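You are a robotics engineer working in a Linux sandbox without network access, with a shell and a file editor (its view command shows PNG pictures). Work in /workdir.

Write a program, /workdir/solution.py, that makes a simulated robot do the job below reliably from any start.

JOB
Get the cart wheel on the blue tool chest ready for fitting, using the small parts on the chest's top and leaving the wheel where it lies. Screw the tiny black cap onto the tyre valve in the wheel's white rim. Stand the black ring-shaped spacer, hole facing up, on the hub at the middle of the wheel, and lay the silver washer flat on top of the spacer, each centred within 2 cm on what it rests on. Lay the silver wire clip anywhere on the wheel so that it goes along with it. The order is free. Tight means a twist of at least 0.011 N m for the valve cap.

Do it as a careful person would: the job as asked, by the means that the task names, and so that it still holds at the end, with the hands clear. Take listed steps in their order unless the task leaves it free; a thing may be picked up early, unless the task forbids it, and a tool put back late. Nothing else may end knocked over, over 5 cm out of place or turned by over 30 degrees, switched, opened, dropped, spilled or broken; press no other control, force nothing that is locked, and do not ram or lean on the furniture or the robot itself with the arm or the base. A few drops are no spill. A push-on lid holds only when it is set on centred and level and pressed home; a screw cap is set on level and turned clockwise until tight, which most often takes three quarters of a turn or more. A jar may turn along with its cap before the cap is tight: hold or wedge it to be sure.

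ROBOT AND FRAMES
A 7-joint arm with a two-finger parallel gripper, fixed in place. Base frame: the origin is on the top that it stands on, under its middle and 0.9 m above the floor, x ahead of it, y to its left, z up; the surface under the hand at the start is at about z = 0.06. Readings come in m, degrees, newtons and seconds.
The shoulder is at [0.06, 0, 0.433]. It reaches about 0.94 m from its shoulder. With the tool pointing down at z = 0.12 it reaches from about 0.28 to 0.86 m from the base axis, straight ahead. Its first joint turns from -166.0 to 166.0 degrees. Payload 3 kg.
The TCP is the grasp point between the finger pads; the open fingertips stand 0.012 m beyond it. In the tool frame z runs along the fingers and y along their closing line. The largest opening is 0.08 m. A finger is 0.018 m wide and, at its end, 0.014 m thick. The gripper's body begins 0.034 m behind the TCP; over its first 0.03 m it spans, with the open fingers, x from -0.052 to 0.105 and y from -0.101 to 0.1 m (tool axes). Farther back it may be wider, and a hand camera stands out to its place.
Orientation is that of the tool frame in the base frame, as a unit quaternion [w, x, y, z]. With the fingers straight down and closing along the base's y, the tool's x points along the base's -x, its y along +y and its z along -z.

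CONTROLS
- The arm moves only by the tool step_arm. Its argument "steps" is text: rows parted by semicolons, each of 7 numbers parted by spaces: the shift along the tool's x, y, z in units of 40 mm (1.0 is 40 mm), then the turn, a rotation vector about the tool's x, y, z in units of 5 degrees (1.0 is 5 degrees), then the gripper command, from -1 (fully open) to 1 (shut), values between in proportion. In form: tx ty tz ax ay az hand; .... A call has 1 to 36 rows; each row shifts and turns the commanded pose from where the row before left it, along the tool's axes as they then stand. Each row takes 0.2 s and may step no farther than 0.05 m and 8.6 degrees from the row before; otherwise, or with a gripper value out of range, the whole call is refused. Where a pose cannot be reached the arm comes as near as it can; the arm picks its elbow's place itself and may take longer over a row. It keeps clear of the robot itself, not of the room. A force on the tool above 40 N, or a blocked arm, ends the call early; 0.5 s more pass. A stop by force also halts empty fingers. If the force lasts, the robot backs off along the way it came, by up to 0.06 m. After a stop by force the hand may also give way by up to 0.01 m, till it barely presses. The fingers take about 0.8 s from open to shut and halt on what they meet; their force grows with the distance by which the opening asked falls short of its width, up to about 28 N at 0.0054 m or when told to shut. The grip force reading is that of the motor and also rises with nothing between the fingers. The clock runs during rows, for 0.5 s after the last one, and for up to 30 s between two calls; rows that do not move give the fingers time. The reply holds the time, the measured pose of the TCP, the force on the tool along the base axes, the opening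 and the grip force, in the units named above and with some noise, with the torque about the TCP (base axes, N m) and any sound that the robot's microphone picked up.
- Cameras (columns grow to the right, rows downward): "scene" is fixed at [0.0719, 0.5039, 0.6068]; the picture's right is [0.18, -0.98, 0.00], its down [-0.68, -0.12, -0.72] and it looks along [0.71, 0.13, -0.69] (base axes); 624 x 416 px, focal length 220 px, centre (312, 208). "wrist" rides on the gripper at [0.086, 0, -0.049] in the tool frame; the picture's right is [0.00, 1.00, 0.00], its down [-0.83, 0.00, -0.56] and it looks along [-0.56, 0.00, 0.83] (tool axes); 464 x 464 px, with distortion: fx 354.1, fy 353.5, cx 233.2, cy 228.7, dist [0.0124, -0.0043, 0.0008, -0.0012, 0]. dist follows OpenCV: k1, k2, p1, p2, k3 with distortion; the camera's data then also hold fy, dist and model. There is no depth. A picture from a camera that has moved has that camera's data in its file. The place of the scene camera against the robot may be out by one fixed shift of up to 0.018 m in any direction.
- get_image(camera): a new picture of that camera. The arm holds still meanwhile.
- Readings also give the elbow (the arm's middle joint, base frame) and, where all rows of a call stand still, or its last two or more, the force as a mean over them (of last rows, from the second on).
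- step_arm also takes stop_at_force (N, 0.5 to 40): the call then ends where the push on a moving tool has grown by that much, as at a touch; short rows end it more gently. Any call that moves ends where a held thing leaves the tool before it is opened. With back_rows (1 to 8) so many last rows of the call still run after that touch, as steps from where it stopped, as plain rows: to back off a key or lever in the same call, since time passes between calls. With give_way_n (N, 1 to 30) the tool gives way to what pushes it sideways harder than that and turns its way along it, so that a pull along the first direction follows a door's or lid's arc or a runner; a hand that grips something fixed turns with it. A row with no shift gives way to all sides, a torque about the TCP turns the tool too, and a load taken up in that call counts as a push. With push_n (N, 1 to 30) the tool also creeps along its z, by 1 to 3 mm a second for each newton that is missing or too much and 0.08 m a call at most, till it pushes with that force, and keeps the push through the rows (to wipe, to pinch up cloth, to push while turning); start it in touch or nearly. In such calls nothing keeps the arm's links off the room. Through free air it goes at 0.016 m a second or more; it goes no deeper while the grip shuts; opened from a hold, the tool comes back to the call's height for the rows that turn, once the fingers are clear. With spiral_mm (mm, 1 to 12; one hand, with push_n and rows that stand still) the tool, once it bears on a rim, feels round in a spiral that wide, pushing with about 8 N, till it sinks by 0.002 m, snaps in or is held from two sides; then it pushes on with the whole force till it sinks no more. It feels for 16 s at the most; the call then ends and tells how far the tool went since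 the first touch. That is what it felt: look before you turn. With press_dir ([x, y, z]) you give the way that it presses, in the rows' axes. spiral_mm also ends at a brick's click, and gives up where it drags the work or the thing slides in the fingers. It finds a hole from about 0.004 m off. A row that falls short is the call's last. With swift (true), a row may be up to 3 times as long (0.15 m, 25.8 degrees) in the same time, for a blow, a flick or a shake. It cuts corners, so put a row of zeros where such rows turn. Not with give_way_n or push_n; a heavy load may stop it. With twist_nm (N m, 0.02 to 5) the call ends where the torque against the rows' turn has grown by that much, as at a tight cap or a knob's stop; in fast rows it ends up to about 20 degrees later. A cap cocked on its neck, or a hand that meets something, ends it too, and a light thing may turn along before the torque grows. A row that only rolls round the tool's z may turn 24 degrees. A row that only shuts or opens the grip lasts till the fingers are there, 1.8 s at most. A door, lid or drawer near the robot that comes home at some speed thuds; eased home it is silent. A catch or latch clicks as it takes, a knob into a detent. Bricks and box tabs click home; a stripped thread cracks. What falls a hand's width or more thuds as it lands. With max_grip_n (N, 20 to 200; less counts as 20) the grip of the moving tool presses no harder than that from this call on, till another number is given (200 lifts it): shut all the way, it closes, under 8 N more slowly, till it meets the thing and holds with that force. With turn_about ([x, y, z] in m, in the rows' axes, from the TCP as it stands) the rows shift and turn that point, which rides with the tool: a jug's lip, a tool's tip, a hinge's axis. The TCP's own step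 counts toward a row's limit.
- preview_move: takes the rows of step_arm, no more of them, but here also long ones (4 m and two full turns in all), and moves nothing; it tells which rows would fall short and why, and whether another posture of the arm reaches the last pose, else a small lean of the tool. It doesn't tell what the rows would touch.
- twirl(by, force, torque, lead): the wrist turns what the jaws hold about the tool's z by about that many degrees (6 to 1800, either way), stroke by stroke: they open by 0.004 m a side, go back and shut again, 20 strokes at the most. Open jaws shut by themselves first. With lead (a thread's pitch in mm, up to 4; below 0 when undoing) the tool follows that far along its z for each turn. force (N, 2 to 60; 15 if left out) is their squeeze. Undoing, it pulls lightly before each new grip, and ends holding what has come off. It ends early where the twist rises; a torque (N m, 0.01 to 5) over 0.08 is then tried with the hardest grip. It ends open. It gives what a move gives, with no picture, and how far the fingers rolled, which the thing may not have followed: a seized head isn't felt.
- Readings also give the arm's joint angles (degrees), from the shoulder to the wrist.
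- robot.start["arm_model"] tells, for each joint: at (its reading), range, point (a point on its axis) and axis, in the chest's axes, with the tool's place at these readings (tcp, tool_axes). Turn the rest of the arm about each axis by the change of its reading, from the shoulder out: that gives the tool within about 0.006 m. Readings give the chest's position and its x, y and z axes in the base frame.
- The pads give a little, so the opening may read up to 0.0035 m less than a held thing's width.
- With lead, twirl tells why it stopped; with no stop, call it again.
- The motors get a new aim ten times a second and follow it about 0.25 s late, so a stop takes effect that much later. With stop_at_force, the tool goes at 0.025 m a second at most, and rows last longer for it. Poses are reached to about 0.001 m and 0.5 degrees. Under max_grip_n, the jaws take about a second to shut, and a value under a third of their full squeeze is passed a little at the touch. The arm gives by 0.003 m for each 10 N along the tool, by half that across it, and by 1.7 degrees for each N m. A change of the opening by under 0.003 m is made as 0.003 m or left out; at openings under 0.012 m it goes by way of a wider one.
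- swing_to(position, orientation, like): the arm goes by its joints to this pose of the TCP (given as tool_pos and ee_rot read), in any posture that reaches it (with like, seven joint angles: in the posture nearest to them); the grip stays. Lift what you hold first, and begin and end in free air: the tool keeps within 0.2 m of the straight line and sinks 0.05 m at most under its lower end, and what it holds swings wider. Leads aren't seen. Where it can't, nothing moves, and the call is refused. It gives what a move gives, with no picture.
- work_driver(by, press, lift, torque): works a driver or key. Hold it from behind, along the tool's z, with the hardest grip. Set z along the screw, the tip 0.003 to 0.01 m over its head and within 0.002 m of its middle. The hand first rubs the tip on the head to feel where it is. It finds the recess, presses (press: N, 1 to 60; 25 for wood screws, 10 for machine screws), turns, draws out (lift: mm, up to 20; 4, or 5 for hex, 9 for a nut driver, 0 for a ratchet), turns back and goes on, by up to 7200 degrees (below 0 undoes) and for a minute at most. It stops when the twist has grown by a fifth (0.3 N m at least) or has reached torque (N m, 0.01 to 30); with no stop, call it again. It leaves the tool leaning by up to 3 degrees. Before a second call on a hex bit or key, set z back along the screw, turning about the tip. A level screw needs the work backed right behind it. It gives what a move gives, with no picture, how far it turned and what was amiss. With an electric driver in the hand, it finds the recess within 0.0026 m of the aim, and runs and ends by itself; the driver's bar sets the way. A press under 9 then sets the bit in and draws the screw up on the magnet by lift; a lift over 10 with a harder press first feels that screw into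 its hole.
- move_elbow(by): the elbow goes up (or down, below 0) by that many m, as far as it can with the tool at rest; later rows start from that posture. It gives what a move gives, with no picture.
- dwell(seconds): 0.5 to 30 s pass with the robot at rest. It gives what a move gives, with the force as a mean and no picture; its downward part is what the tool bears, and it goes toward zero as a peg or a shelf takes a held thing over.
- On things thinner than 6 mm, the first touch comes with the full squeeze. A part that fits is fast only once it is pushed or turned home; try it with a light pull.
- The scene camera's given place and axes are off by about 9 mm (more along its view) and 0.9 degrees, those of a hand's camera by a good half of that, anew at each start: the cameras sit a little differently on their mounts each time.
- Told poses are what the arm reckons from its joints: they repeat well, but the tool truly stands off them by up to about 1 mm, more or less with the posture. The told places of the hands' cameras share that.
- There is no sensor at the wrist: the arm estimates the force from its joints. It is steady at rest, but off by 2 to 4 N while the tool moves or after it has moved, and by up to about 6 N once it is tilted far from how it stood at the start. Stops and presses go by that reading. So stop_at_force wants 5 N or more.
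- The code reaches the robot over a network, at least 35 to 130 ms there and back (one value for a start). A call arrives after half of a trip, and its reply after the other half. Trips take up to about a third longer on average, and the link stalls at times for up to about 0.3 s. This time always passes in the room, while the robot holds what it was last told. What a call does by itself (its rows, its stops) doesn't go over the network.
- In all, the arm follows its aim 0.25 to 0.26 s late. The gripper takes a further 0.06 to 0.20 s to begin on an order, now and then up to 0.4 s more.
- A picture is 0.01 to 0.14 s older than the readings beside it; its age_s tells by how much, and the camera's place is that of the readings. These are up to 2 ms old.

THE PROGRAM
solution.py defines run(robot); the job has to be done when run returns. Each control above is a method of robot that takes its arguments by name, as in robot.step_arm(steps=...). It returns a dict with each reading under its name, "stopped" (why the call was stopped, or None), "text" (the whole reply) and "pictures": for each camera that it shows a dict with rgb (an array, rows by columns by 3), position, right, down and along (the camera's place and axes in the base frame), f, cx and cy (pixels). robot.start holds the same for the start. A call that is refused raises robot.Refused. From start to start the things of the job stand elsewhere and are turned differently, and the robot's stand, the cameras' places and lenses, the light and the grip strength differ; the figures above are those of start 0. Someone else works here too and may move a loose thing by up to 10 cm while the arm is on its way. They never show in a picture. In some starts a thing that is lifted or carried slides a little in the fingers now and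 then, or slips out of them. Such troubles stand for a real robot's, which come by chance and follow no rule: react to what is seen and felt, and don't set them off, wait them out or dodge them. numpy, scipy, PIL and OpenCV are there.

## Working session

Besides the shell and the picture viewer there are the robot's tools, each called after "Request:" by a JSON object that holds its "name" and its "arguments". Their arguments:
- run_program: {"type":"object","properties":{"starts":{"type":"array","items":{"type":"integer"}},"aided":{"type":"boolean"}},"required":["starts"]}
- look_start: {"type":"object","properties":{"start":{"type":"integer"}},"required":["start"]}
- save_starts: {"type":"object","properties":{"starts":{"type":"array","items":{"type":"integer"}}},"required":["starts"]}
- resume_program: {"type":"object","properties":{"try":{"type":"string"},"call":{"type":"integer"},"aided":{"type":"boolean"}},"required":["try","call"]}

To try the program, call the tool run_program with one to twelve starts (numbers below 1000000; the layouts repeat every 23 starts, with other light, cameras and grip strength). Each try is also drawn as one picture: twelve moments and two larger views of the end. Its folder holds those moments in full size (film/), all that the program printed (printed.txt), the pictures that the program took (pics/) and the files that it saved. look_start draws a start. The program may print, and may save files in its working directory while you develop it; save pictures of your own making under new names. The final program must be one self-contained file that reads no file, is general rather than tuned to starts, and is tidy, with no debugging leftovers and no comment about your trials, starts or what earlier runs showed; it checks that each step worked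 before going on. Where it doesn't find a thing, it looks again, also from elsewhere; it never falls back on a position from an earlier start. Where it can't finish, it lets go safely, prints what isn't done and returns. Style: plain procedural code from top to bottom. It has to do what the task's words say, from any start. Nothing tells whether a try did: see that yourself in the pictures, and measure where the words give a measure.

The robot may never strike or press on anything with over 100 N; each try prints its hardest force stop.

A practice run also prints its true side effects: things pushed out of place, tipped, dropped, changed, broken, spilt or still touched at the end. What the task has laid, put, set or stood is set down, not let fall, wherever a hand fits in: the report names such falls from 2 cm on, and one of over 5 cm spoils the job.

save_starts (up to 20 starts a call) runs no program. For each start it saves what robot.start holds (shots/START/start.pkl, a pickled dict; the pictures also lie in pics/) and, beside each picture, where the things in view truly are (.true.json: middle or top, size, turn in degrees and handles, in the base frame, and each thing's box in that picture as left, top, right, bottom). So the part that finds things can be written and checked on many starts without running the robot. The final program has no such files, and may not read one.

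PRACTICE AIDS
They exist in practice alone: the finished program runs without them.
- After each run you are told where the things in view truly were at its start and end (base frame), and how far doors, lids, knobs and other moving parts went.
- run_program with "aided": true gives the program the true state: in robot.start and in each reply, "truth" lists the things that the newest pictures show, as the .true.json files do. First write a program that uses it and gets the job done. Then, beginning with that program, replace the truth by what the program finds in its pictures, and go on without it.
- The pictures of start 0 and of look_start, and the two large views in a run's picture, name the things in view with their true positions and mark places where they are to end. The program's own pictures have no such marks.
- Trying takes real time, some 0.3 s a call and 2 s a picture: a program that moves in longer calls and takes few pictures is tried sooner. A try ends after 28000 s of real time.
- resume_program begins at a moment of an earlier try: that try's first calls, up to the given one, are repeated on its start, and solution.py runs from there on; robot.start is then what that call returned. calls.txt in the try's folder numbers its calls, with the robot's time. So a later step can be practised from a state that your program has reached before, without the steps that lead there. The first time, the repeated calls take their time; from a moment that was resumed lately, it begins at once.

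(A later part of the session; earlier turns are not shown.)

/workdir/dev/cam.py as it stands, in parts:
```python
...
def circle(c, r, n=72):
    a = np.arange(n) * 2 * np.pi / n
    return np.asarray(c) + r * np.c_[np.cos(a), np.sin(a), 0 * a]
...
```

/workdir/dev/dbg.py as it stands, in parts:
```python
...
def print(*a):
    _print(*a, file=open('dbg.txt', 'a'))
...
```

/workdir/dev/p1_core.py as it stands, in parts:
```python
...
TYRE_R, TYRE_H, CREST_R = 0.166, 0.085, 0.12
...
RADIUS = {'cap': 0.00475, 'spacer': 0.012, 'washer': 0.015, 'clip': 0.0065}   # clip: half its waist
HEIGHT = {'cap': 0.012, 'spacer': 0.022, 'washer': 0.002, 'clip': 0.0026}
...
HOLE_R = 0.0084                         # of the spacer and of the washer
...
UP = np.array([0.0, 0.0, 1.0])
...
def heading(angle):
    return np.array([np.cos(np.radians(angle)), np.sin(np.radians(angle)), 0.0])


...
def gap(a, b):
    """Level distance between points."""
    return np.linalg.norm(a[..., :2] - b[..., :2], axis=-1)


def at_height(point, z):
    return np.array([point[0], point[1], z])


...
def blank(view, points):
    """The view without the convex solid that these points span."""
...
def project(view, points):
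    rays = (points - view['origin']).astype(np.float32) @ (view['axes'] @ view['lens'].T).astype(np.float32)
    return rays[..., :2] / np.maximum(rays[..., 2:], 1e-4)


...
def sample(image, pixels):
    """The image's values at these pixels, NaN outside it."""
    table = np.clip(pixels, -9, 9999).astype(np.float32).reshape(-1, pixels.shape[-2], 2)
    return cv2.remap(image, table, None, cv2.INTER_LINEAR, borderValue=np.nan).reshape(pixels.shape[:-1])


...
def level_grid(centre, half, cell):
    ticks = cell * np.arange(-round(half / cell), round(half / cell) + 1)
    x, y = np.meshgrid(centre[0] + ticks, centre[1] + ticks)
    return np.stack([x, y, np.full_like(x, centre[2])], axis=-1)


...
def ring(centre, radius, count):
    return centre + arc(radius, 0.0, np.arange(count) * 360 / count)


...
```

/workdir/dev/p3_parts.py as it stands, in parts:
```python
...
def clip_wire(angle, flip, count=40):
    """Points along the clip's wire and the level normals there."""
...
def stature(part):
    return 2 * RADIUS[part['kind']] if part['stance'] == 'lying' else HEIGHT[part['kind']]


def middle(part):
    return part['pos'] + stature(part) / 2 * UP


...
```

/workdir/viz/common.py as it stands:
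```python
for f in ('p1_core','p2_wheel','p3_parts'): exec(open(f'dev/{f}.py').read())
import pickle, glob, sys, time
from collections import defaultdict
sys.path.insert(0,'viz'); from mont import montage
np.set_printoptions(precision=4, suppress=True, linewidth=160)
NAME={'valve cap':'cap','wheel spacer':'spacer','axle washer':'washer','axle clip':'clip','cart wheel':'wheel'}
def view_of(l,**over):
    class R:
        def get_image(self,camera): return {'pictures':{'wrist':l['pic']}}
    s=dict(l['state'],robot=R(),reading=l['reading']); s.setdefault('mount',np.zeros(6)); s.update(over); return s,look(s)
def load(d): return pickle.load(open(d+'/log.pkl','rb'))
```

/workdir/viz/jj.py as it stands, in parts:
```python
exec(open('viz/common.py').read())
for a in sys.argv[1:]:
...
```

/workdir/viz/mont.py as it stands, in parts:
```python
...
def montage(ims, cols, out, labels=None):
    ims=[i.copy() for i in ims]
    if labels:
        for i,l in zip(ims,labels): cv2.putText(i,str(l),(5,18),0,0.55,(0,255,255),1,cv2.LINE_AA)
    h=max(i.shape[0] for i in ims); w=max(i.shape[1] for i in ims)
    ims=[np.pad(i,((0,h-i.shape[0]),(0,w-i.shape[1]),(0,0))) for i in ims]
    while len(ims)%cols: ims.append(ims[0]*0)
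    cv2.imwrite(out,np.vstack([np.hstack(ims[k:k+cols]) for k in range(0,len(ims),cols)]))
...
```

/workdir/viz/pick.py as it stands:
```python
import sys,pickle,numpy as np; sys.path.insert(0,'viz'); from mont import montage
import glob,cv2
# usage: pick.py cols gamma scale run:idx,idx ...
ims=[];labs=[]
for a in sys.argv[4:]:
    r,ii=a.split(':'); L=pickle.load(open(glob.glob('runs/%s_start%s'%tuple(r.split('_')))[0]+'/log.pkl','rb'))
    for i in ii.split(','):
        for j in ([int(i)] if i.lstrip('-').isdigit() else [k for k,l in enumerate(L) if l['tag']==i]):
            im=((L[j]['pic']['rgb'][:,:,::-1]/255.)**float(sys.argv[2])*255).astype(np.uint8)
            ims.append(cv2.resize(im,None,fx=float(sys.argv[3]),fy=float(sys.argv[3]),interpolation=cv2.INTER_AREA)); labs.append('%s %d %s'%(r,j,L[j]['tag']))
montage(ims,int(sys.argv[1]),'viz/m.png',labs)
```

View /workdir/viz/m.png

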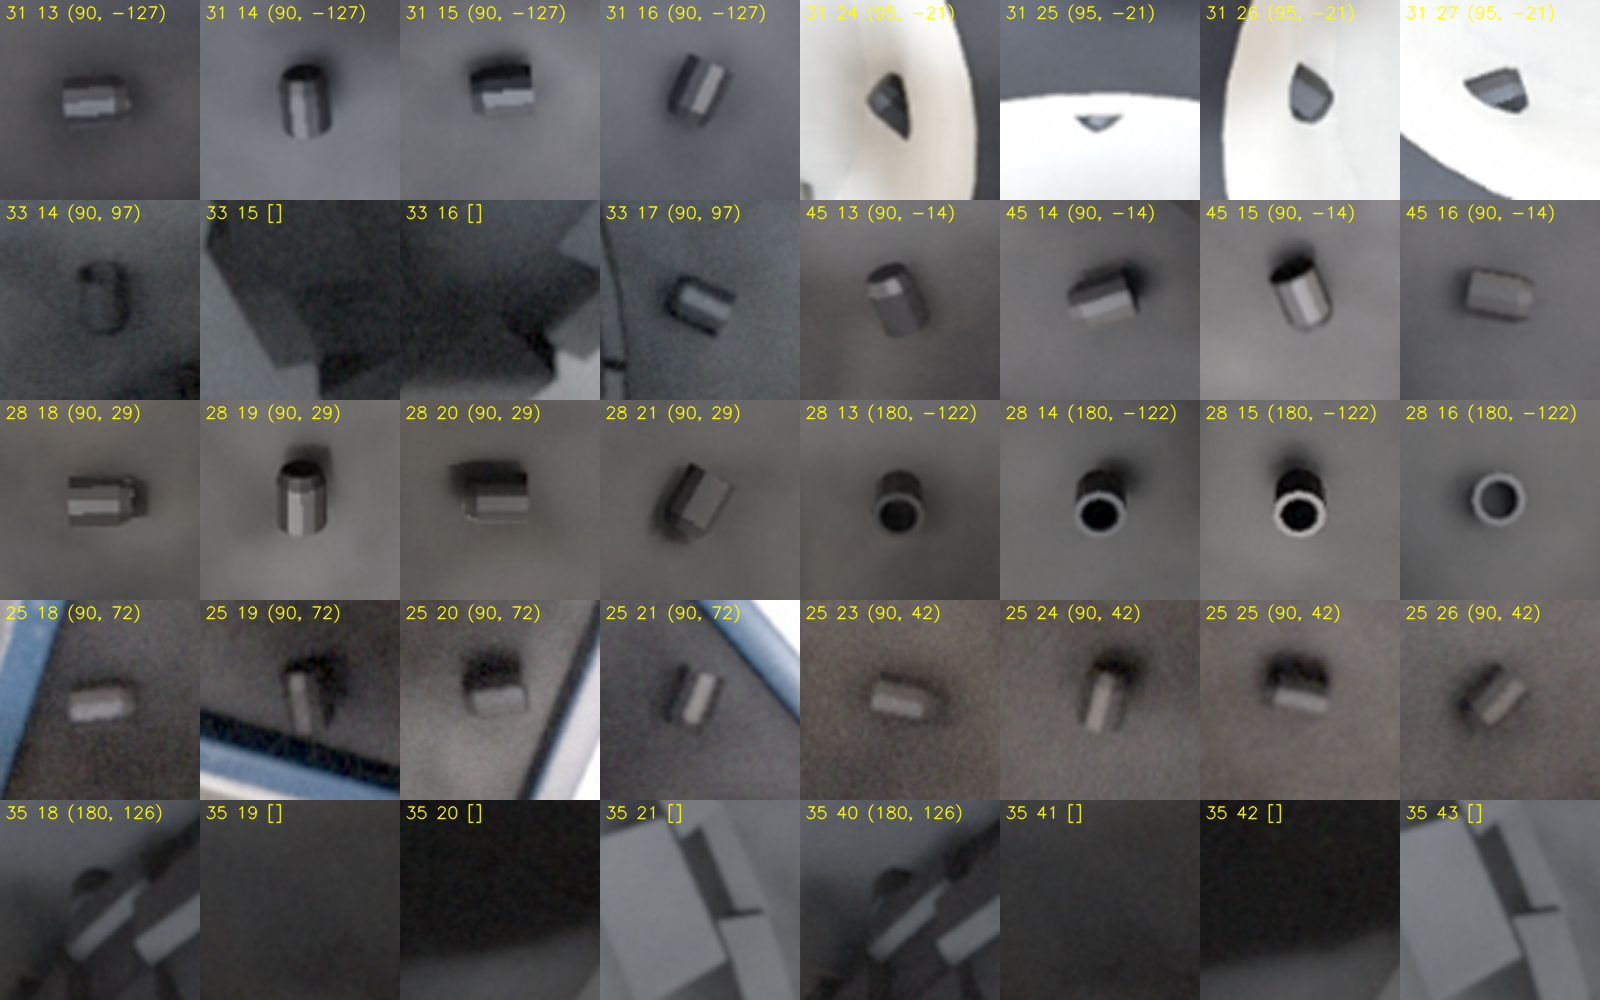

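```bash
cd /workdir
cat > viz/groups.py <<'E'
exec(open('viz/common.py').read())
import os
out=[]
for d in sorted(glob.glob('runs/019_*')+glob.glob('runs/020_*')):
    L=load(d); i=0; last={}
    while i<len(L):
        tag=L[i]['tag']
        if tag.split()[0] in RADIUS and ' ' in tag or tag=='wheel':
            n=5 if tag=='wheel' else 4
            G=L[i:i+n]; i+=n
            for kind in (RADIUS if tag=='wheel' else [tag.split()[0]]):
                T=[t for l in G for t in l['truth'] if NAME.get(t['name'])==kind]
                if not T: continue
                t=T[0]; c=np.array(t['centre']); s=G[0]['state']
                if tag=='wheel' and gap(c,s['wheel'])>0.17: continue
                if kind in last and np.linalg.norm(last[kind]-c)<0.001: continue
                last[kind]=c
                out.append(dict(name=d[5:].replace('start','')+':%d'%(i-n),kind=kind,centre=c,tilt=t['tilt'],yaw=t['yaw'],logs=[dict(pic=l['pic'],reading=l['reading'],state=l['state']) for l in G[:4]]))
                print(out[-1]['name'],kind,'tilt',t['tilt'],'yaw',t['yaw'],'r %.3f h %.4f'%(gap(c,s['wheel']),c[2]-s['top']),len(T))
        else: i+=1
pickle.dump(out,open('viz/groups.pkl','wb'))
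E
python viz/groups.py; grep -h -A3 'spiral\|twirl' runs/018_start28/dbg.txt | cut -c1-220 | head -30; grep -n 'spiral' -B1 -A3 runs/018_start28/calls.txt | cut -c1-300 | head
```

```text
019_25:19 washer tilt 0 yaw 5.0 r 0.047 h 0.0481 5
019_25:19 clip tilt 90 yaw 129.0 r 0.040 h 0.0481 5
019_28:19 washer tilt 0 yaw -41.0 r 0.047 h 0.0473 5
019_28:19 clip tilt 90 yaw 127.0 r 0.042 h 0.0473 5
019_31:13 cap tilt 90 yaw -131.0 r 0.361 h 0.0051 4
019_31:17 cap tilt 180 yaw -78.0 r 0.361 h 0.0061 4
019_31:23 spacer tilt 90 yaw -132.0 r 0.343 h 0.0111 4
019_31:31 cap tilt 180 yaw -84.0 r 0.045 h 0.0531 5
019_31:31 spacer tilt 90 yaw -132.0 r 0.044 h 0.0581 5
019_31:31 washer tilt 0 yaw 79.0 r 0.061 h 0.0481 5
019_31:31 clip tilt 90 yaw 124.0 r 0.044 h 0.0481 5
019_33:20 washer tilt 0 yaw -6.0 r 0.060 h 0.0470 5
019_33:20 clip tilt 90 yaw 83.0 r 0.044 h 0.0470 5
019_35:19 washer tilt 0 yaw -40.0 r 0.046 h 0.0471 5
019_35:19 clip tilt 90 yaw 129.0 r 0.043 h 0.0471 5
019_37:13 cap tilt 90 yaw -63.0 r 0.329 h 0.0051 4
019_37:17 cap tilt 180 yaw -113.0 r 0.334 h 0.0061 4
019_37:23 spacer tilt 90 yaw -38.0 r 0.361 h 0.0111 4
019_37:31 spacer tilt 90 yaw -37.0 r 0.121 h 0.0961 5
019_37:31 clip tilt 90 yaw 27.0 r 0.041 h 0.0481 5
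020_25:18 cap tilt 90 yaw 72.0 r 0.212 h 0.0051 4
020_25:23 cap tilt 90 yaw 42.0 r 0.244 h 0.0051 4
020_25:28 cap tilt 180 yaw 102.0 r 0.305 h 0.0061 4
020_25:54 cap tilt 0 yaw 164.0 r 0.027 h 0.0531 3
020_25:59 cap tilt 0 yaw 102.0 r 0.024 h 0.0531 3
020_25:64 cap tilt 0 yaw 102.0 r 0.266 h 0.0061 4
020_25:70 spacer tilt 90 yaw -37.0 r 0.212 h 0.0111 4
020_25:75 spacer tilt 90 yaw -97.0 r 0.223 h 0.0111 4
020_25:80 spacer tilt 180 yaw 165.0 r 0.257 h 0.0111 4
020_25:86 spacer tilt 90 yaw 119.0 r 0.032 h 0.0581 4
020_25:91 spacer tilt 90 yaw 89.0 r 0.223 h 0.0111 4
020_25:123 washer tilt 0 yaw 53.0 r 0.337 h 0.0011 4
020_25:129 clip tilt 90 yaw -3.0 r 0.172 h 0.0011 4
020_28:13 cap tilt 180 yaw -122.0 r 0.219 h 0.0055 4
020_28:18 cap tilt 90 yaw 29.0 r 0.293 h 0.0045 4
020_28:23 cap tilt 0 yaw 28.0 r 0.296 h 0.0055 4
020_28:29 cap tilt 0 yaw 31.0 r 0.032 h 0.0525 4
020_28:34 cap tilt 0 yaw 29.0 r 0.257 h 0.0055 4
020_28:40 spacer tilt 90 yaw -40.0 r 0.264 h 0.0105 4
020_28:45 spacer tilt 90 yaw -70.0 r 0.282 h 0.0105 4
020_31:13 cap tilt 90 yaw -127.0 r 0.311 h 0.0051 4
020_31:18 cap tilt 0 yaw -99.0 r 0.316 h 0.0061 4
020_31:24 cap tilt 95 yaw -21.0 r 0.068 h 0.0521 4
020_31:30 spacer tilt 90 yaw -168.0 r 0.343 h 0.0111 4
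020_31:35 spacer tilt 0 yaw -101.0 r 0.236 h 0.0111 4
020_31:41 spacer tilt 90 yaw -54.0 r 0.060 h 0.0581 4
020_31:47 washer tilt 0 yaw 60.0 r 0.056 h 0.0481 4
020_31:52 washer tilt 0 yaw 60.0 r 0.287 h 0.0011 4
020_33:14 cap tilt 90 yaw 97.0 r 0.177 h 0.0040 2
020_35:18 cap tilt 180 yaw 126.0 r 0.156 h 0.0053 1
020_35:46 spacer tilt 180 yaw 16.0 r 0.185 h 0.0103 4
020_35:52 spacer tilt 90 yaw -128.0 r 0.029 h 0.0573 4
020_35:57 spacer tilt 90 yaw -128.0 r 0.289 h 0.0103 4
020_37:13 cap tilt 90 yaw -82.0 r 0.247 h 0.0052 4
020_37:18 cap tilt 180 yaw 72.0 r 0.297 h 0.0062 4
020_37:23 cap tilt 90 yaw 129.0 r 0.292 h 0.0052 4
020_37:28 cap tilt 0 yaw 68.0 r 0.290 h 0.0062 4
020_37:34 cap tilt 90 yaw 32.0 r 0.024 h 0.0522 3
020_37:39 cap tilt 90 yaw 32.0 r 0.284 h 0.0052 4
020_37:44 cap tilt 180 yaw -28.0 r 0.288 h 0.0062 4
020_37:49 cap tilt 90 yaw -25.0 r 0.288 h 0.0052 4
020_37:54 cap tilt 90 yaw -26.0 r 0.297 h 0.0052 4
020_37:59 cap tilt 0 yaw -86.0 r 0.289 h 0.0062 4
020_37:65 spacer tilt 180 yaw -96.0 r 0.201 h 0.0112 4
020_43:15 cap tilt 90 yaw -113.0 r 0.345 h 0.0041 4
020_43:20 cap tilt 90 yaw -114.0 r 0.319 h 0.0041 4
020_43:30 cap tilt 90 yaw -114.0 r 0.318 h 0.0041 4
020_43:35 cap tilt 90 yaw -116.0 r 0.318 h 0.0041 4
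020_43:40 cap tilt 180 yaw 125.0 r 0.327 h 0.0051 4
020_43:45 cap tilt 90 yaw 136.0 r 0.299 h 0.0041 4
020_43:51 cap tilt 90 yaw -132.0 r 0.029 h 0.0511 4
020_43:56 cap tilt 90 yaw -132.0 r 0.281 h 0.0041 4
020_43:61 cap tilt 180 yaw -132.0 r 0.281 h 0.0051 4
020_43:66 cap tilt 90 yaw -74.0 r 0.300 h 0.0041 4
020_43:71 cap tilt 90 yaw -74.0 r 0.307 h 0.0041 4
020_43:76 cap tilt 0 yaw -15.0 r 0.299 h 0.0051 4
020_43:82 spacer tilt 90 yaw -21.0 r 0.332 h 0.0101 4
020_43:87 spacer tilt 0 yaw -119.0 r 0.329 h 0.0101 4
020_45:13 cap tilt 90 yaw -14.0 r 0.207 h 0.0045 4
020_45:18 cap tilt 0 yaw -15.0 r 0.292 h 0.0055 4
020_45:24 cap tilt 0 yaw -24.0 r 0.053 h 0.0525 4
020_45:29 cap tilt 0 yaw -25.0 r 0.240 h 0.0055 4
020_45:36 spacer tilt 0 yaw -126.0 r 0.180 h 0.0105 4
020_45:42 spacer tilt 0 yaw 143.0 r 0.114 h 0.0955 4
020_45:47 spacer tilt 0 yaw 143.0 r 0.230 h 0.0105 4
020_45:53 washer tilt 48 yaw 94.0 r 0.067 h 0.0575 4
020_45:58 washer tilt 0 yaw 102.0 r 0.225 h 0.0005 4
020_45:64 clip tilt 103 yaw 130.0 r 0.078 h 0.0725 4
  56.2 spiral [ 0.0002  0.0007 -0.0055] | pos [0.3972 0.3617 0.1423] ang [231.  -0.] w 0.0084 F [ 2.3  0.9 -1.7] stop row 10: it sank and bears again, or is held from two sides
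LOOK 13 seated t=56 inhand [-1.3 -0.5  8.3] want [ 0.   0.  14.5] tilt 0
  87.9 twirl 360.0 | pos [0.3967 0.3607 0.1442] ang [52. -0.] w 0.0152 F [ 2.3  0.8 -0.1] stop None
 134.8 twirl 360.0 | pos [0.3965 0.3612 0.1432] ang [-69.  -0.] w 0.0152 F [-0.4  1.  -0.8] stop None
  178.2 twirl STOP the twist at the wrist rose to the torque asked for {'fingers rolled': 331.0}
 178.2 twirl 331.0 | pos [0.3964 0.3611 0.1429] ang [13. -1.] w 0.0152 F [ 0.1 -0.3 -0.2] stop the twist at the wrist rose to the torque asked for
LOOK 14 tight t=178
LOOK 15 run t=187
LOOK 16 take t=190
```

```bash
cd /workdir && cat > dev/p3_new.py <<'E'


def visible_edges(part, eye):
    """Points on the edges that a part shows to an eye, from its pos, and short stretches along them."""
    kind, centre = part['kind'], stature(part) / 2 * UP
    if kind == 'clip':
        wire, normal = clip_wire(part['angle'], part['flip'], 30)
        aside = normal * HEIGHT[kind] / 2
        return centre + np.vstack([wire - aside, wire + aside]), np.cross(np.vstack([aside, aside]), UP)
    sight = eye - part['pos'] - centre
    axis = heading(part['angle']) if part['stance'] == 'lying' else UP
    end = axis * HEIGHT[kind] / 2 * (1 if axis @ sight > 0 else -1)
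    side = np.cross(axis, sight) / (np.linalg.norm(np.cross(axis, sight)) + 1e-9)
    turns = np.radians(np.arange(7.5, 360, 15))[:, None]
    spokes = np.cos(turns) * side + np.sin(turns) * np.cross(side, axis)
    chords = np.cross(spokes, axis) * np.radians(15)
    edges = [(end + RADIUS[kind] * spokes, RADIUS[kind] * chords)]
    if kind != 'cap' and abs(axis @ sight) > 0.3 * np.linalg.norm(sight):
        edges.append((end + HOLE_R * spokes, HOLE_R * chords))
    facing = spokes @ sight > RADIUS[kind]
    if kind != 'washer' and facing.any():
        edges.append((RADIUS[kind] * spokes[facing] - end, RADIUS[kind] * chords[facing]))
        steps = np.linspace(-5 / 6, 5 / 6, 6)[:, None] * end
        edges += [(steps + way * RADIUS[kind] * side, np.tile(end / 3, (6, 1))) for way in (-1, 1)]
        if part['stance'] == 'lying':
            # The shine on its back runs along it.
            edges += [(steps + RADIUS[kind] * spoke, np.tile(end / BAND, (6, 1))) for spoke in spokes[facing][1::2]]
    points, stretches = (np.vstack(column) for column in zip(*edges))
    return centre + points, stretches


FLOOR = 6; BAND = 12; HP = 0; LOCAL = 0; KEEP = 3; LS = 3; B0 = 0.001


def grain(view):
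    """The direction of the edges in a view, as vectors at twice their angle, near 1 in length where clear."""
    level = np.sqrt(np.exp(view['tone']))
    slope = cv2.Sobel(level, cv2.CV_32F, 0, 1) - 1j * cv2.Sobel(level, cv2.CV_32F, 1, 0)
    seen = np.isfinite(slope)
    slope = np.nan_to_num(slope)
    if HP:
        slope = slope - cv2.GaussianBlur(slope.real, (0, 0), HP) - 1j * cv2.GaussianBlur(slope.imag, (0, 0), HP) if HP > 0 else slope
    power = np.abs(slope) ** 2
    field = seen * slope ** 2 / (power + FLOOR * np.median(power[seen]) + LOCAL * cv2.GaussianBlur(power, (0, 0), LS))
    return np.dstack([field.real, field.imag]).astype(np.float32)


def alignment(view, field, part, places):
    """How well the view's edges follow those of a part at these places, and the share of them in sight."""
    points, stretches = visible_edges(part, view['origin'])
    runs = project(view, part['pos'] + points + stretches) - project(view, part['pos'] + points)
    runs = runs[:, 0] + 1j * runs[:, 1]
    length = np.abs(runs) + 1e-6
    wanted = runs ** 2 / length / length.sum()
    pixels = project(view, places[:, None] + points)
    seen = cv2.remap(field, pixels, None, cv2.INTER_LINEAR)
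    return seen[..., 0] @ wanted.real + seen[..., 1] @ wanted.imag, np.isfinite(sample(view['tone'], pixels)) @ length / length.sum()


def stances(kind, place):
    part = {'kind': kind, 'pos': place, 'stance': 'upright', 'angle': 0.0, 'flip': 1}
    if kind == 'clip':
        return [dict(part, angle=angle, flip=flip) for angle in range(0, 360, 10) for flip in (-1, 1)]
    return [part] + [dict(part, stance='lying', angle=angle) for angle in range(0, 180, 15) if kind != 'washer']


def match(views, trials, half):
    """The best fit, within `half` metres, of one of these placings of a part."""
    fields = [grain(view) if 'grain' not in view else view['grain'] for view in views]
    pixels = [np.linalg.norm(view['origin'] - trials[0]['pos']) / view['lens'][0, 0] for view in views]
    for blur, span, cell, turn, keep in ((B0, half, 0.0015, 5, KEEP), (0.0005, 0.0015, 0.0005, 2, 1), (0.0003, 0.0005, 0.00025, 0, 1)):
        soft = [cv2.GaussianBlur(field, (0, 0), max(blur / pixel, 0.5)) for field, pixel in zip(fields, pixels)]
        fits = []
        for trial in trials:
            places = level_grid(trial['pos'], span, cell).reshape(-1, 3)
            total, sight = np.sum([alignment(view, field, trial, places) for view, field in zip(views, soft)], axis=0)
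            score = total / np.maximum(sight, 1.0)
            fits.append(dict(trial, pos=places[score.argmax()], score=float(score.max()), sight=float(sight[score.argmax()])))
        fits = sorted(fits, key=lambda fit: -fit['score'])[:keep]
        trials = [dict(fit, angle=fit['angle'] + k * turn) for fit in fits for k in (-1, 0, 1)]
    return fits[0]
E
cat > viz/tn.py <<'E'
exec(open('viz/common.py').read()); exec(open('dev/p3_new.py').read())
import warnings; warnings.simplefilter('ignore')
G=pickle.load(open('viz/groups.pkl','rb'))
for g in G:
    g['views']=[view_of(l)[1] for l in g['logs']]; g['s']=s=g['logs'][0]['state']; del g['logs']
    for v in g['views']: del v['rgb']
    g['stance']='lying' if g['kind'] in('cap','spacer') and 45<g['tilt']<135 else 'upright'
    z=g['centre'][2]-stature(g)/2-s['top']
    g['pos']=at_height(g['centre'],s['top']+(0 if z<.01 else .047 if abs(z-.047)<.003 else z))
    if z<.01:
        tyre = ((0.0, 0.135), (0.02, 0.165), (0.06, 0.165), (TYRE_H, 0.137))
        hull=np.vstack([ring(s['wheel'] + z * UP, radius, 72) for z, radius in tyre])
        g['views']=[blank(v,hull) for v in g['views']]
def evaluate(verbose,nv=4):
    rows=[]
    for g in G:
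        V=[dict(v,grain=grain(v)) for v in g['views'][:nv] if np.isfinite(v['tone']).sum()>1000]
        m=match(V,stances(g['kind'],g['pos']+[.003,-.002,0]),0.012)
        aside=g['pos']+np.cross(g['pos']-g['s']['wheel'],UP)/gap(g['pos'],g['s']['wheel'])*(.035 if g['kind']=='cap' else .06)
        n=match(V,stances(g['kind'],aside),0.009)['score'] if g['kind']!='clip' else 0
        e=1000*gap(m['pos'],g['pos']); da=(m['angle']-g['yaw']-90+90)%180-90 if g['stance']=='lying' else 0
        bad=m['stance']!=g['stance'] or (e>2 and g['kind']!='clip') or abs(da)>8
        rows.append((g['kind']+g['stance'][0],m['score'],n,e,abs(da),bad,g['pos'][2]<g['s']['top']+.01))
        if verbose and (bad or m['score']<n+.12): print('  ',g['name'],g['kind'],g['tilt'],'r %.3f'%gap(g['pos'],g['s']['wheel']),'->',m['stance'],'score %.2f neg %.2f e %.1f da %.0f sight %.1f'%(m['score'],n,e,da,m['sight']))
    out=[]
    for k in ('capl','capu','spacerl','spaceru','washeru','clipu'):
        R=[r for r in rows if r[0]==k]; ok=[r for r in R if not r[5]]
        out.append('%s %d/%d s%.2f/%.2f n%.2f e%.1f'%(k,len(ok),len(R),min(r[1] for r in ok),np.median([r[1] for r in ok]),max([r[2] for r in R if r[6]]+[0]),np.mean([r[3] for r in ok])))
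    print(' | '.join(out))
for a in sys.argv[1:]:
    exec(a); print(a); t=time.time(); evaluate('V' in a.split('#')[-1] and '#' in a)
E
time python viz/tn.py 'HP=0 #V' 'HP=2.5' 'HP=0;LOCAL=1' 'HP=3;LOCAL=0.5;FLOOR=4'
```

```text
HP=0 #V
   019_31:31 cap 180 r 0.045 -> upright score 0.68 neg 0.27 e 2.0 da 0 sight 4.0
   019_31:31 washer 0 r 0.061 -> upright score 0.35 neg 0.07 e 2.3 da 0 sight 4.0
   019_37:23 spacer 90 r 0.361 -> lying score 0.34 neg 0.02 e 5.2 da 1 sight 4.0
   020_25:18 cap 90 r 0.212 -> lying score 0.34 neg 0.17 e 2.5 da 0 sight 4.0
   020_25:23 cap 90 r 0.244 -> lying score 0.34 neg 0.04 e 2.8 da 1 sight 4.0
   020_25:75 spacer 90 r 0.223 -> lying score 0.40 neg 0.09 e 2.0 da -1 sight 4.0
   020_35:18 cap 180 r 0.156 -> lying score 0.22 neg 0.17 e 10.5 da 0 sight 1.0
   020_35:57 spacer 90 r 0.289 -> lying score 0.46 neg 0.03 e 6.2 da 1 sight 4.0
   020_43:45 cap 90 r 0.299 -> lying score 0.46 neg 0.05 e 2.5 da 2 sight 4.0
   020_45:53 washer 48 r 0.067 -> upright score 0.20 neg 0.05 e 2.0 da 0 sight 4.0
capl 21/24 s0.27/0.46 n0.17 e0.6 | capu 21/23 s0.39/0.55 n0.17 e0.9 | spacerl 12/15 s0.37/0.52 n0.17 e1.0 | spaceru 8/8 s0.63/0.77 n0.09 e0.8 | washeru 8/10 s0.33/0.71 n0.11 e0.7 | clipu 8/8 s0.40/0.49 n0.00 e4.1
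HP=2.5
capl 23/24 s0.22/0.43 n0.15 e0.7 | capu 21/23 s0.35/0.58 n0.15 e0.8 | spacerl 12/15 s0.27/0.51 n0.21 e1.0 | spaceru 8/8 s0.49/0.77 n0.07 e0.8 | washeru 10/10 s0.28/0.59 n0.09 e0.8 | clipu 8/8 s0.43/0.52 n0.00 e4.3
HP=0;LOCAL=1
capl 20/24 s0.15/0.25 n0.11 e0.6 | capu 20/23 s0.25/0.33 n0.13 e0.9 | spacerl 10/15 s0.24/0.28 n0.07 e0.9 | spaceru 8/8 s0.40/0.47 n0.06 e0.8 | washeru 8/10 s0.23/0.49 n0.07 e0.7 | clipu 8/8 s0.24/0.27 n0.00 e4.2
HP=3;LOCAL=0.5;FLOOR=4
capl 23/24 s0.18/0.31 n0.12 e0.7 | capu 21/23 s0.31/0.42 n0.14 e0.8 | spacerl 11/15 s0.24/0.36 n0.10 e0.9 | spaceru 8/8 s0.42/0.56 n0.07 e0.8 | washeru 9/10 s0.27/0.54 n0.07 e0.8 | clipu 8/8 s0.33/0.37 n0.00 e4.4
real	1m29.518s
user	1m22.488s
sys	0m2.723s
```

```bash
cd /workdir && cat > viz/to.py <<'E'
src=open('viz/tn.py').read().split('def evaluate')[0].replace("    for v in g['views']: del v['rgb']\n","").replace("G=pickle.load(open('viz/groups.pkl','rb'))","G=[g for g in pickle.load(open('viz/groups.pkl','rb')) if g['name']+g['kind'][0] in sys.argv[2:]]")
exec(src); exec(sys.argv[1])
ims=[];labs=[]
for g in G:
    V=g['views']; m=match(V,stances(g['kind'],g['pos']+[.003,-.002,0]),0.012); p=g['pos']
    true=dict(m,pos=p,stance=g['stance'],angle=g['yaw']+90); print(g['name'],(m['pos']-p)@np.array([heading(m['angle']),heading(m['angle']+90)]).T,m['score'],match(V,[true],0.0)['score'])
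    for v in V:
        u=project(v,middle(true)[None])[0]; h=int((0.014 if g['kind']=='cap' else 0.028)*354/np.linalg.norm(p-v['origin'])); k=200/(2*h)
        im=cv2.getRectSubPix(v['rgb'],(2*h,2*h),tuple(map(float,u)))
        im=cv2.resize(((im[:,:,::-1].clip(0,255)/255.)**0.6*255).astype(np.uint8),(200,200),interpolation=cv2.INTER_CUBIC)
        f=grain(v); f=f[...,0]+1j*f[...,1]; hsv=np.dstack([(np.angle(f)+np.pi)/2/np.pi*180,np.full(f.shape,255),np.abs(f)*255]).astype(np.uint8)
        gi=cv2.resize(cv2.getRectSubPix(cv2.cvtColor(hsv,cv2.COLOR_HSV2BGR),(2*h,2*h),tuple(map(float,u))),(200,200),interpolation=cv2.INTER_CUBIC)
        for part,I,c in ((true,im,(0,0,255)),(m,gi,(255,255,255))):
            for q in project(v,part['pos']+visible_edges(part,v['origin'])[0]): cv2.circle(I,tuple(((q-u)*k+99.5).round().astype(int)),1,c,-1)
        ims+=[im,gi]; labs+=[g['name'],'']
montage(ims,8,'viz/m.png',labs)
E
python viz/to.py 'HP=2.5' 019_37:23s 020_35:57s 020_25:75s 020_43:45c 020_25:23c
```

```text
019_37:23 [-0. -0.] 0.2722402513027191 0.2722710072994232
020_25:23 [-0.0009  0.0012] 0.26336777210235596 0.2634269595146179
020_25:75 [ 0.0004 -0.0022] 0.2862798571586609 0.28525349497795105
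020_35:57 [0.0019 0.0012] 0.3771669864654541 0.40139681100845337
020_43:45 [-0.0002  0.0005] 0.46057242155075073 0.44941458106040955
```

View /workdir/viz/m.png

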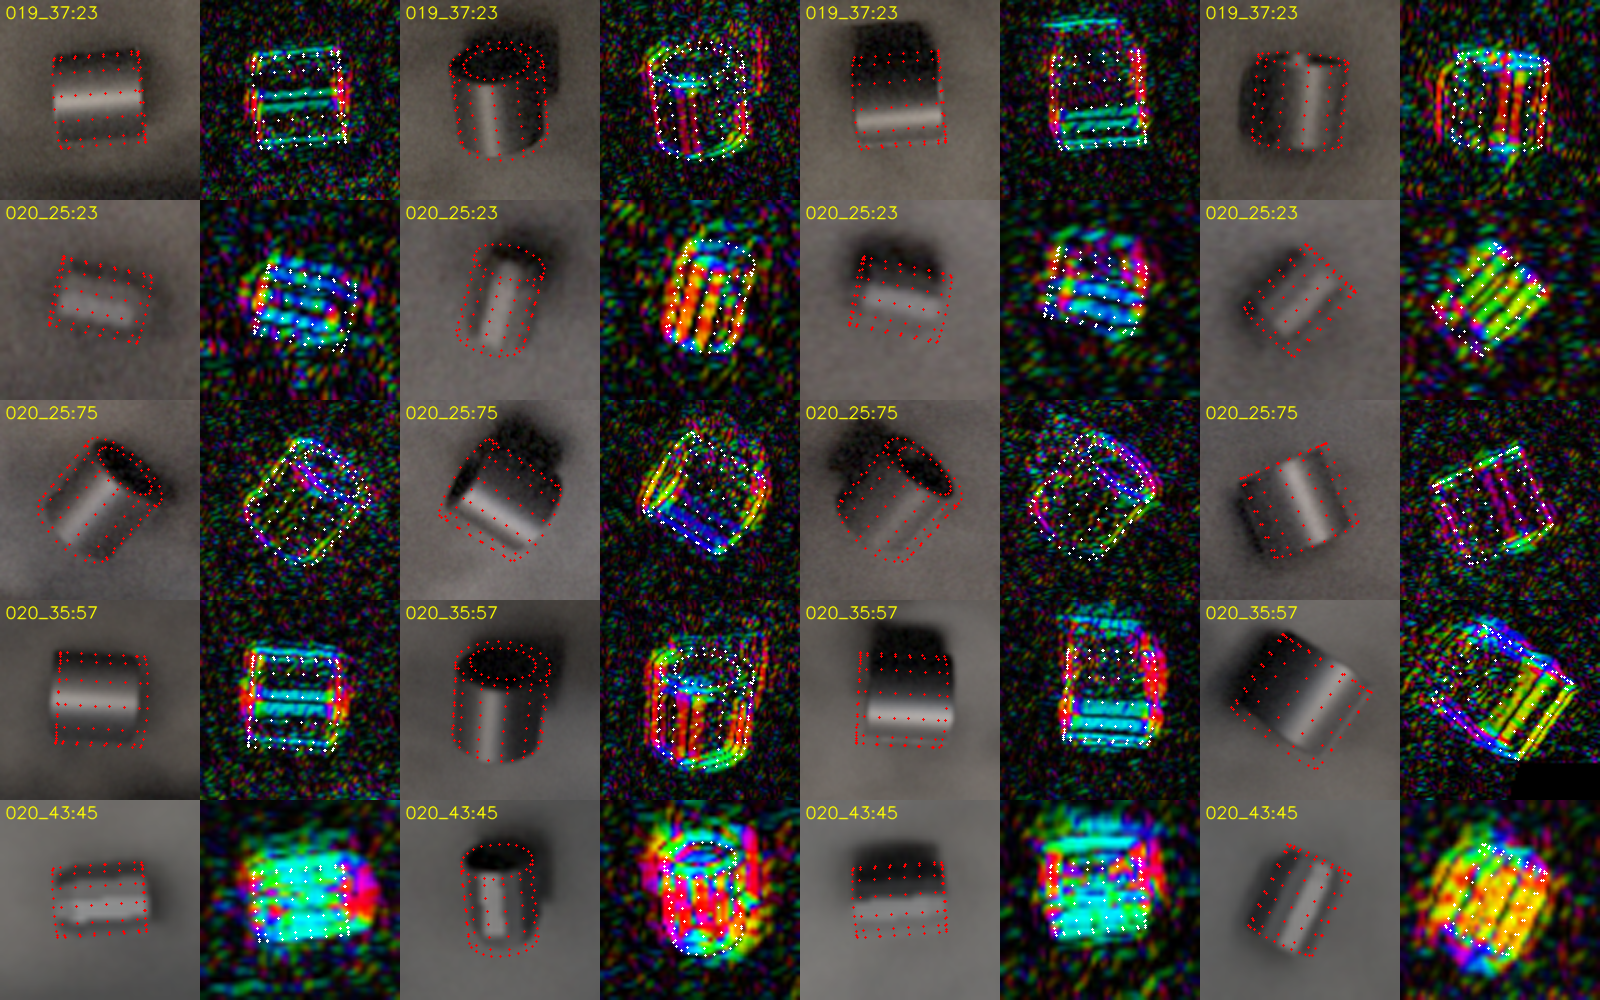

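```bash
cd /workdir && sed -i "s/(e>2 and/(e>2.6 and/" viz/tn.py && time python viz/tn.py 'HP=2.5;LOCAL=0;FLOOR=6 #V' 'HP=3.5;LOCAL=0;FLOOR=6' 'HP=3;LOCAL=0.2;FLOOR=4;LS=4' 'HP=3;LOCAL=0.1;FLOOR=3;LS=6' 'HP=3;LOCAL=0.2;FLOOR=8;LS=4' 'HP=3;LOCAL=0.2;FLOOR=4;LS=4;B0=0.0007;KEEP=5' 'BAND=24'
```

```text
HP=2.5;LOCAL=0;FLOOR=6 #V
   019_31:31 cap 180 r 0.045 -> upright score 0.63 neg 0.29 e 2.9 da 0 sight 4.0
   020_31:24 cap 95 r 0.068 -> upright score 0.38 neg 0.13 e 2.3 da -76 sight 4.0
   020_35:18 cap 180 r 0.156 -> upright score 0.19 neg 0.15 e 6.4 da 0 sight 0.6
capl 23/24 s0.22/0.43 n0.15 e0.7 | capu 21/23 s0.35/0.58 n0.15 e0.8 | spacerl 15/15 s0.27/0.48 n0.21 e1.2 | spaceru 8/8 s0.49/0.77 n0.07 e0.8 | washeru 10/10 s0.28/0.59 n0.09 e0.8 | clipu 8/8 s0.43/0.52 n0.00 e4.3
HP=3.5;LOCAL=0;FLOOR=6
capl 23/24 s0.22/0.45 n0.15 e0.7 | capu 22/23 s0.39/0.59 n0.16 e1.0 | spacerl 15/15 s0.29/0.48 n0.21 e1.2 | spaceru 8/8 s0.55/0.79 n0.08 e0.8 | washeru 10/10 s0.31/0.62 n0.10 e0.9 | clipu 8/8 s0.43/0.53 n0.00 e4.3
HP=3;LOCAL=0.2;FLOOR=4;LS=4
capl 24/24 s0.21/0.36 n0.14 e0.7 | capu 22/23 s0.36/0.50 n0.16 e0.9 | spacerl 15/15 s0.28/0.41 n0.13 e1.2 | spaceru 8/8 s0.49/0.66 n0.07 e0.8 | washeru 10/10 s0.21/0.58 n0.08 e0.9 | clipu 8/8 s0.40/0.44 n0.00 e4.4
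HP=3;LOCAL=0.1;FLOOR=3;LS=6
capl 24/24 s0.24/0.41 n0.15 e0.7 | capu 22/23 s0.40/0.55 n0.17 e0.9 | spacerl 15/15 s0.30/0.45 n0.16 e1.2 | spaceru 8/8 s0.53/0.71 n0.08 e0.8 | washeru 10/10 s0.24/0.63 n0.09 e0.9 | clipu 8/8 s0.43/0.48 n0.00 e4.4
HP=3;LOCAL=0.2;FLOOR=8;LS=4
capl 24/24 s0.18/0.36 n0.13 e0.7 | capu 22/23 s0.32/0.50 n0.14 e0.9 | spacerl 15/15 s0.25/0.39 n0.13 e1.2 | spaceru 8/8 s0.45/0.65 n0.07 e0.8 | washeru 10/10 s0.20/0.54 n0.08 e1.0 | clipu 8/8 s0.37/0.43 n0.00 e4.4
HP=3;LOCAL=0.2;FLOOR=4;LS=4;B0=0.0007;KEEP=5
capl 24/24 s0.21/0.36 n0.14 e0.7 | capu 22/23 s0.36/0.50 n0.16 e0.9 | spacerl 15/15 s0.28/0.41 n0.13 e1.2 | spaceru 8/8 s0.49/0.66 n0.07 e0.8 | washeru 9/10 s0.30/0.61 n0.08 e0.8 | clipu 8/8 s0.40/0.44 n0.00 e4.4
BAND=24
capl 24/24 s0.21/0.36 n0.11 e0.7 | capu 22/23 s0.36/0.50 n0.16 e0.9 | spacerl 15/15 s0.29/0.43 n0.13 e1.2 | spaceru 8/8 s0.49/0.66 n0.07 e0.8 | washeru 9/10 s0.30/0.61 n0.08 e0.8 | clipu 8/8 s0.40/0.44 n0.00 e4.4
real	2m11.304s
user	2m6.618s
sys	0m3.309s
```

```bash
cd /workdir && python viz/pick.py 4 0.8 0.85 018_28:3,15,18,21,24,25,26,27
```

```text
(no output)
```

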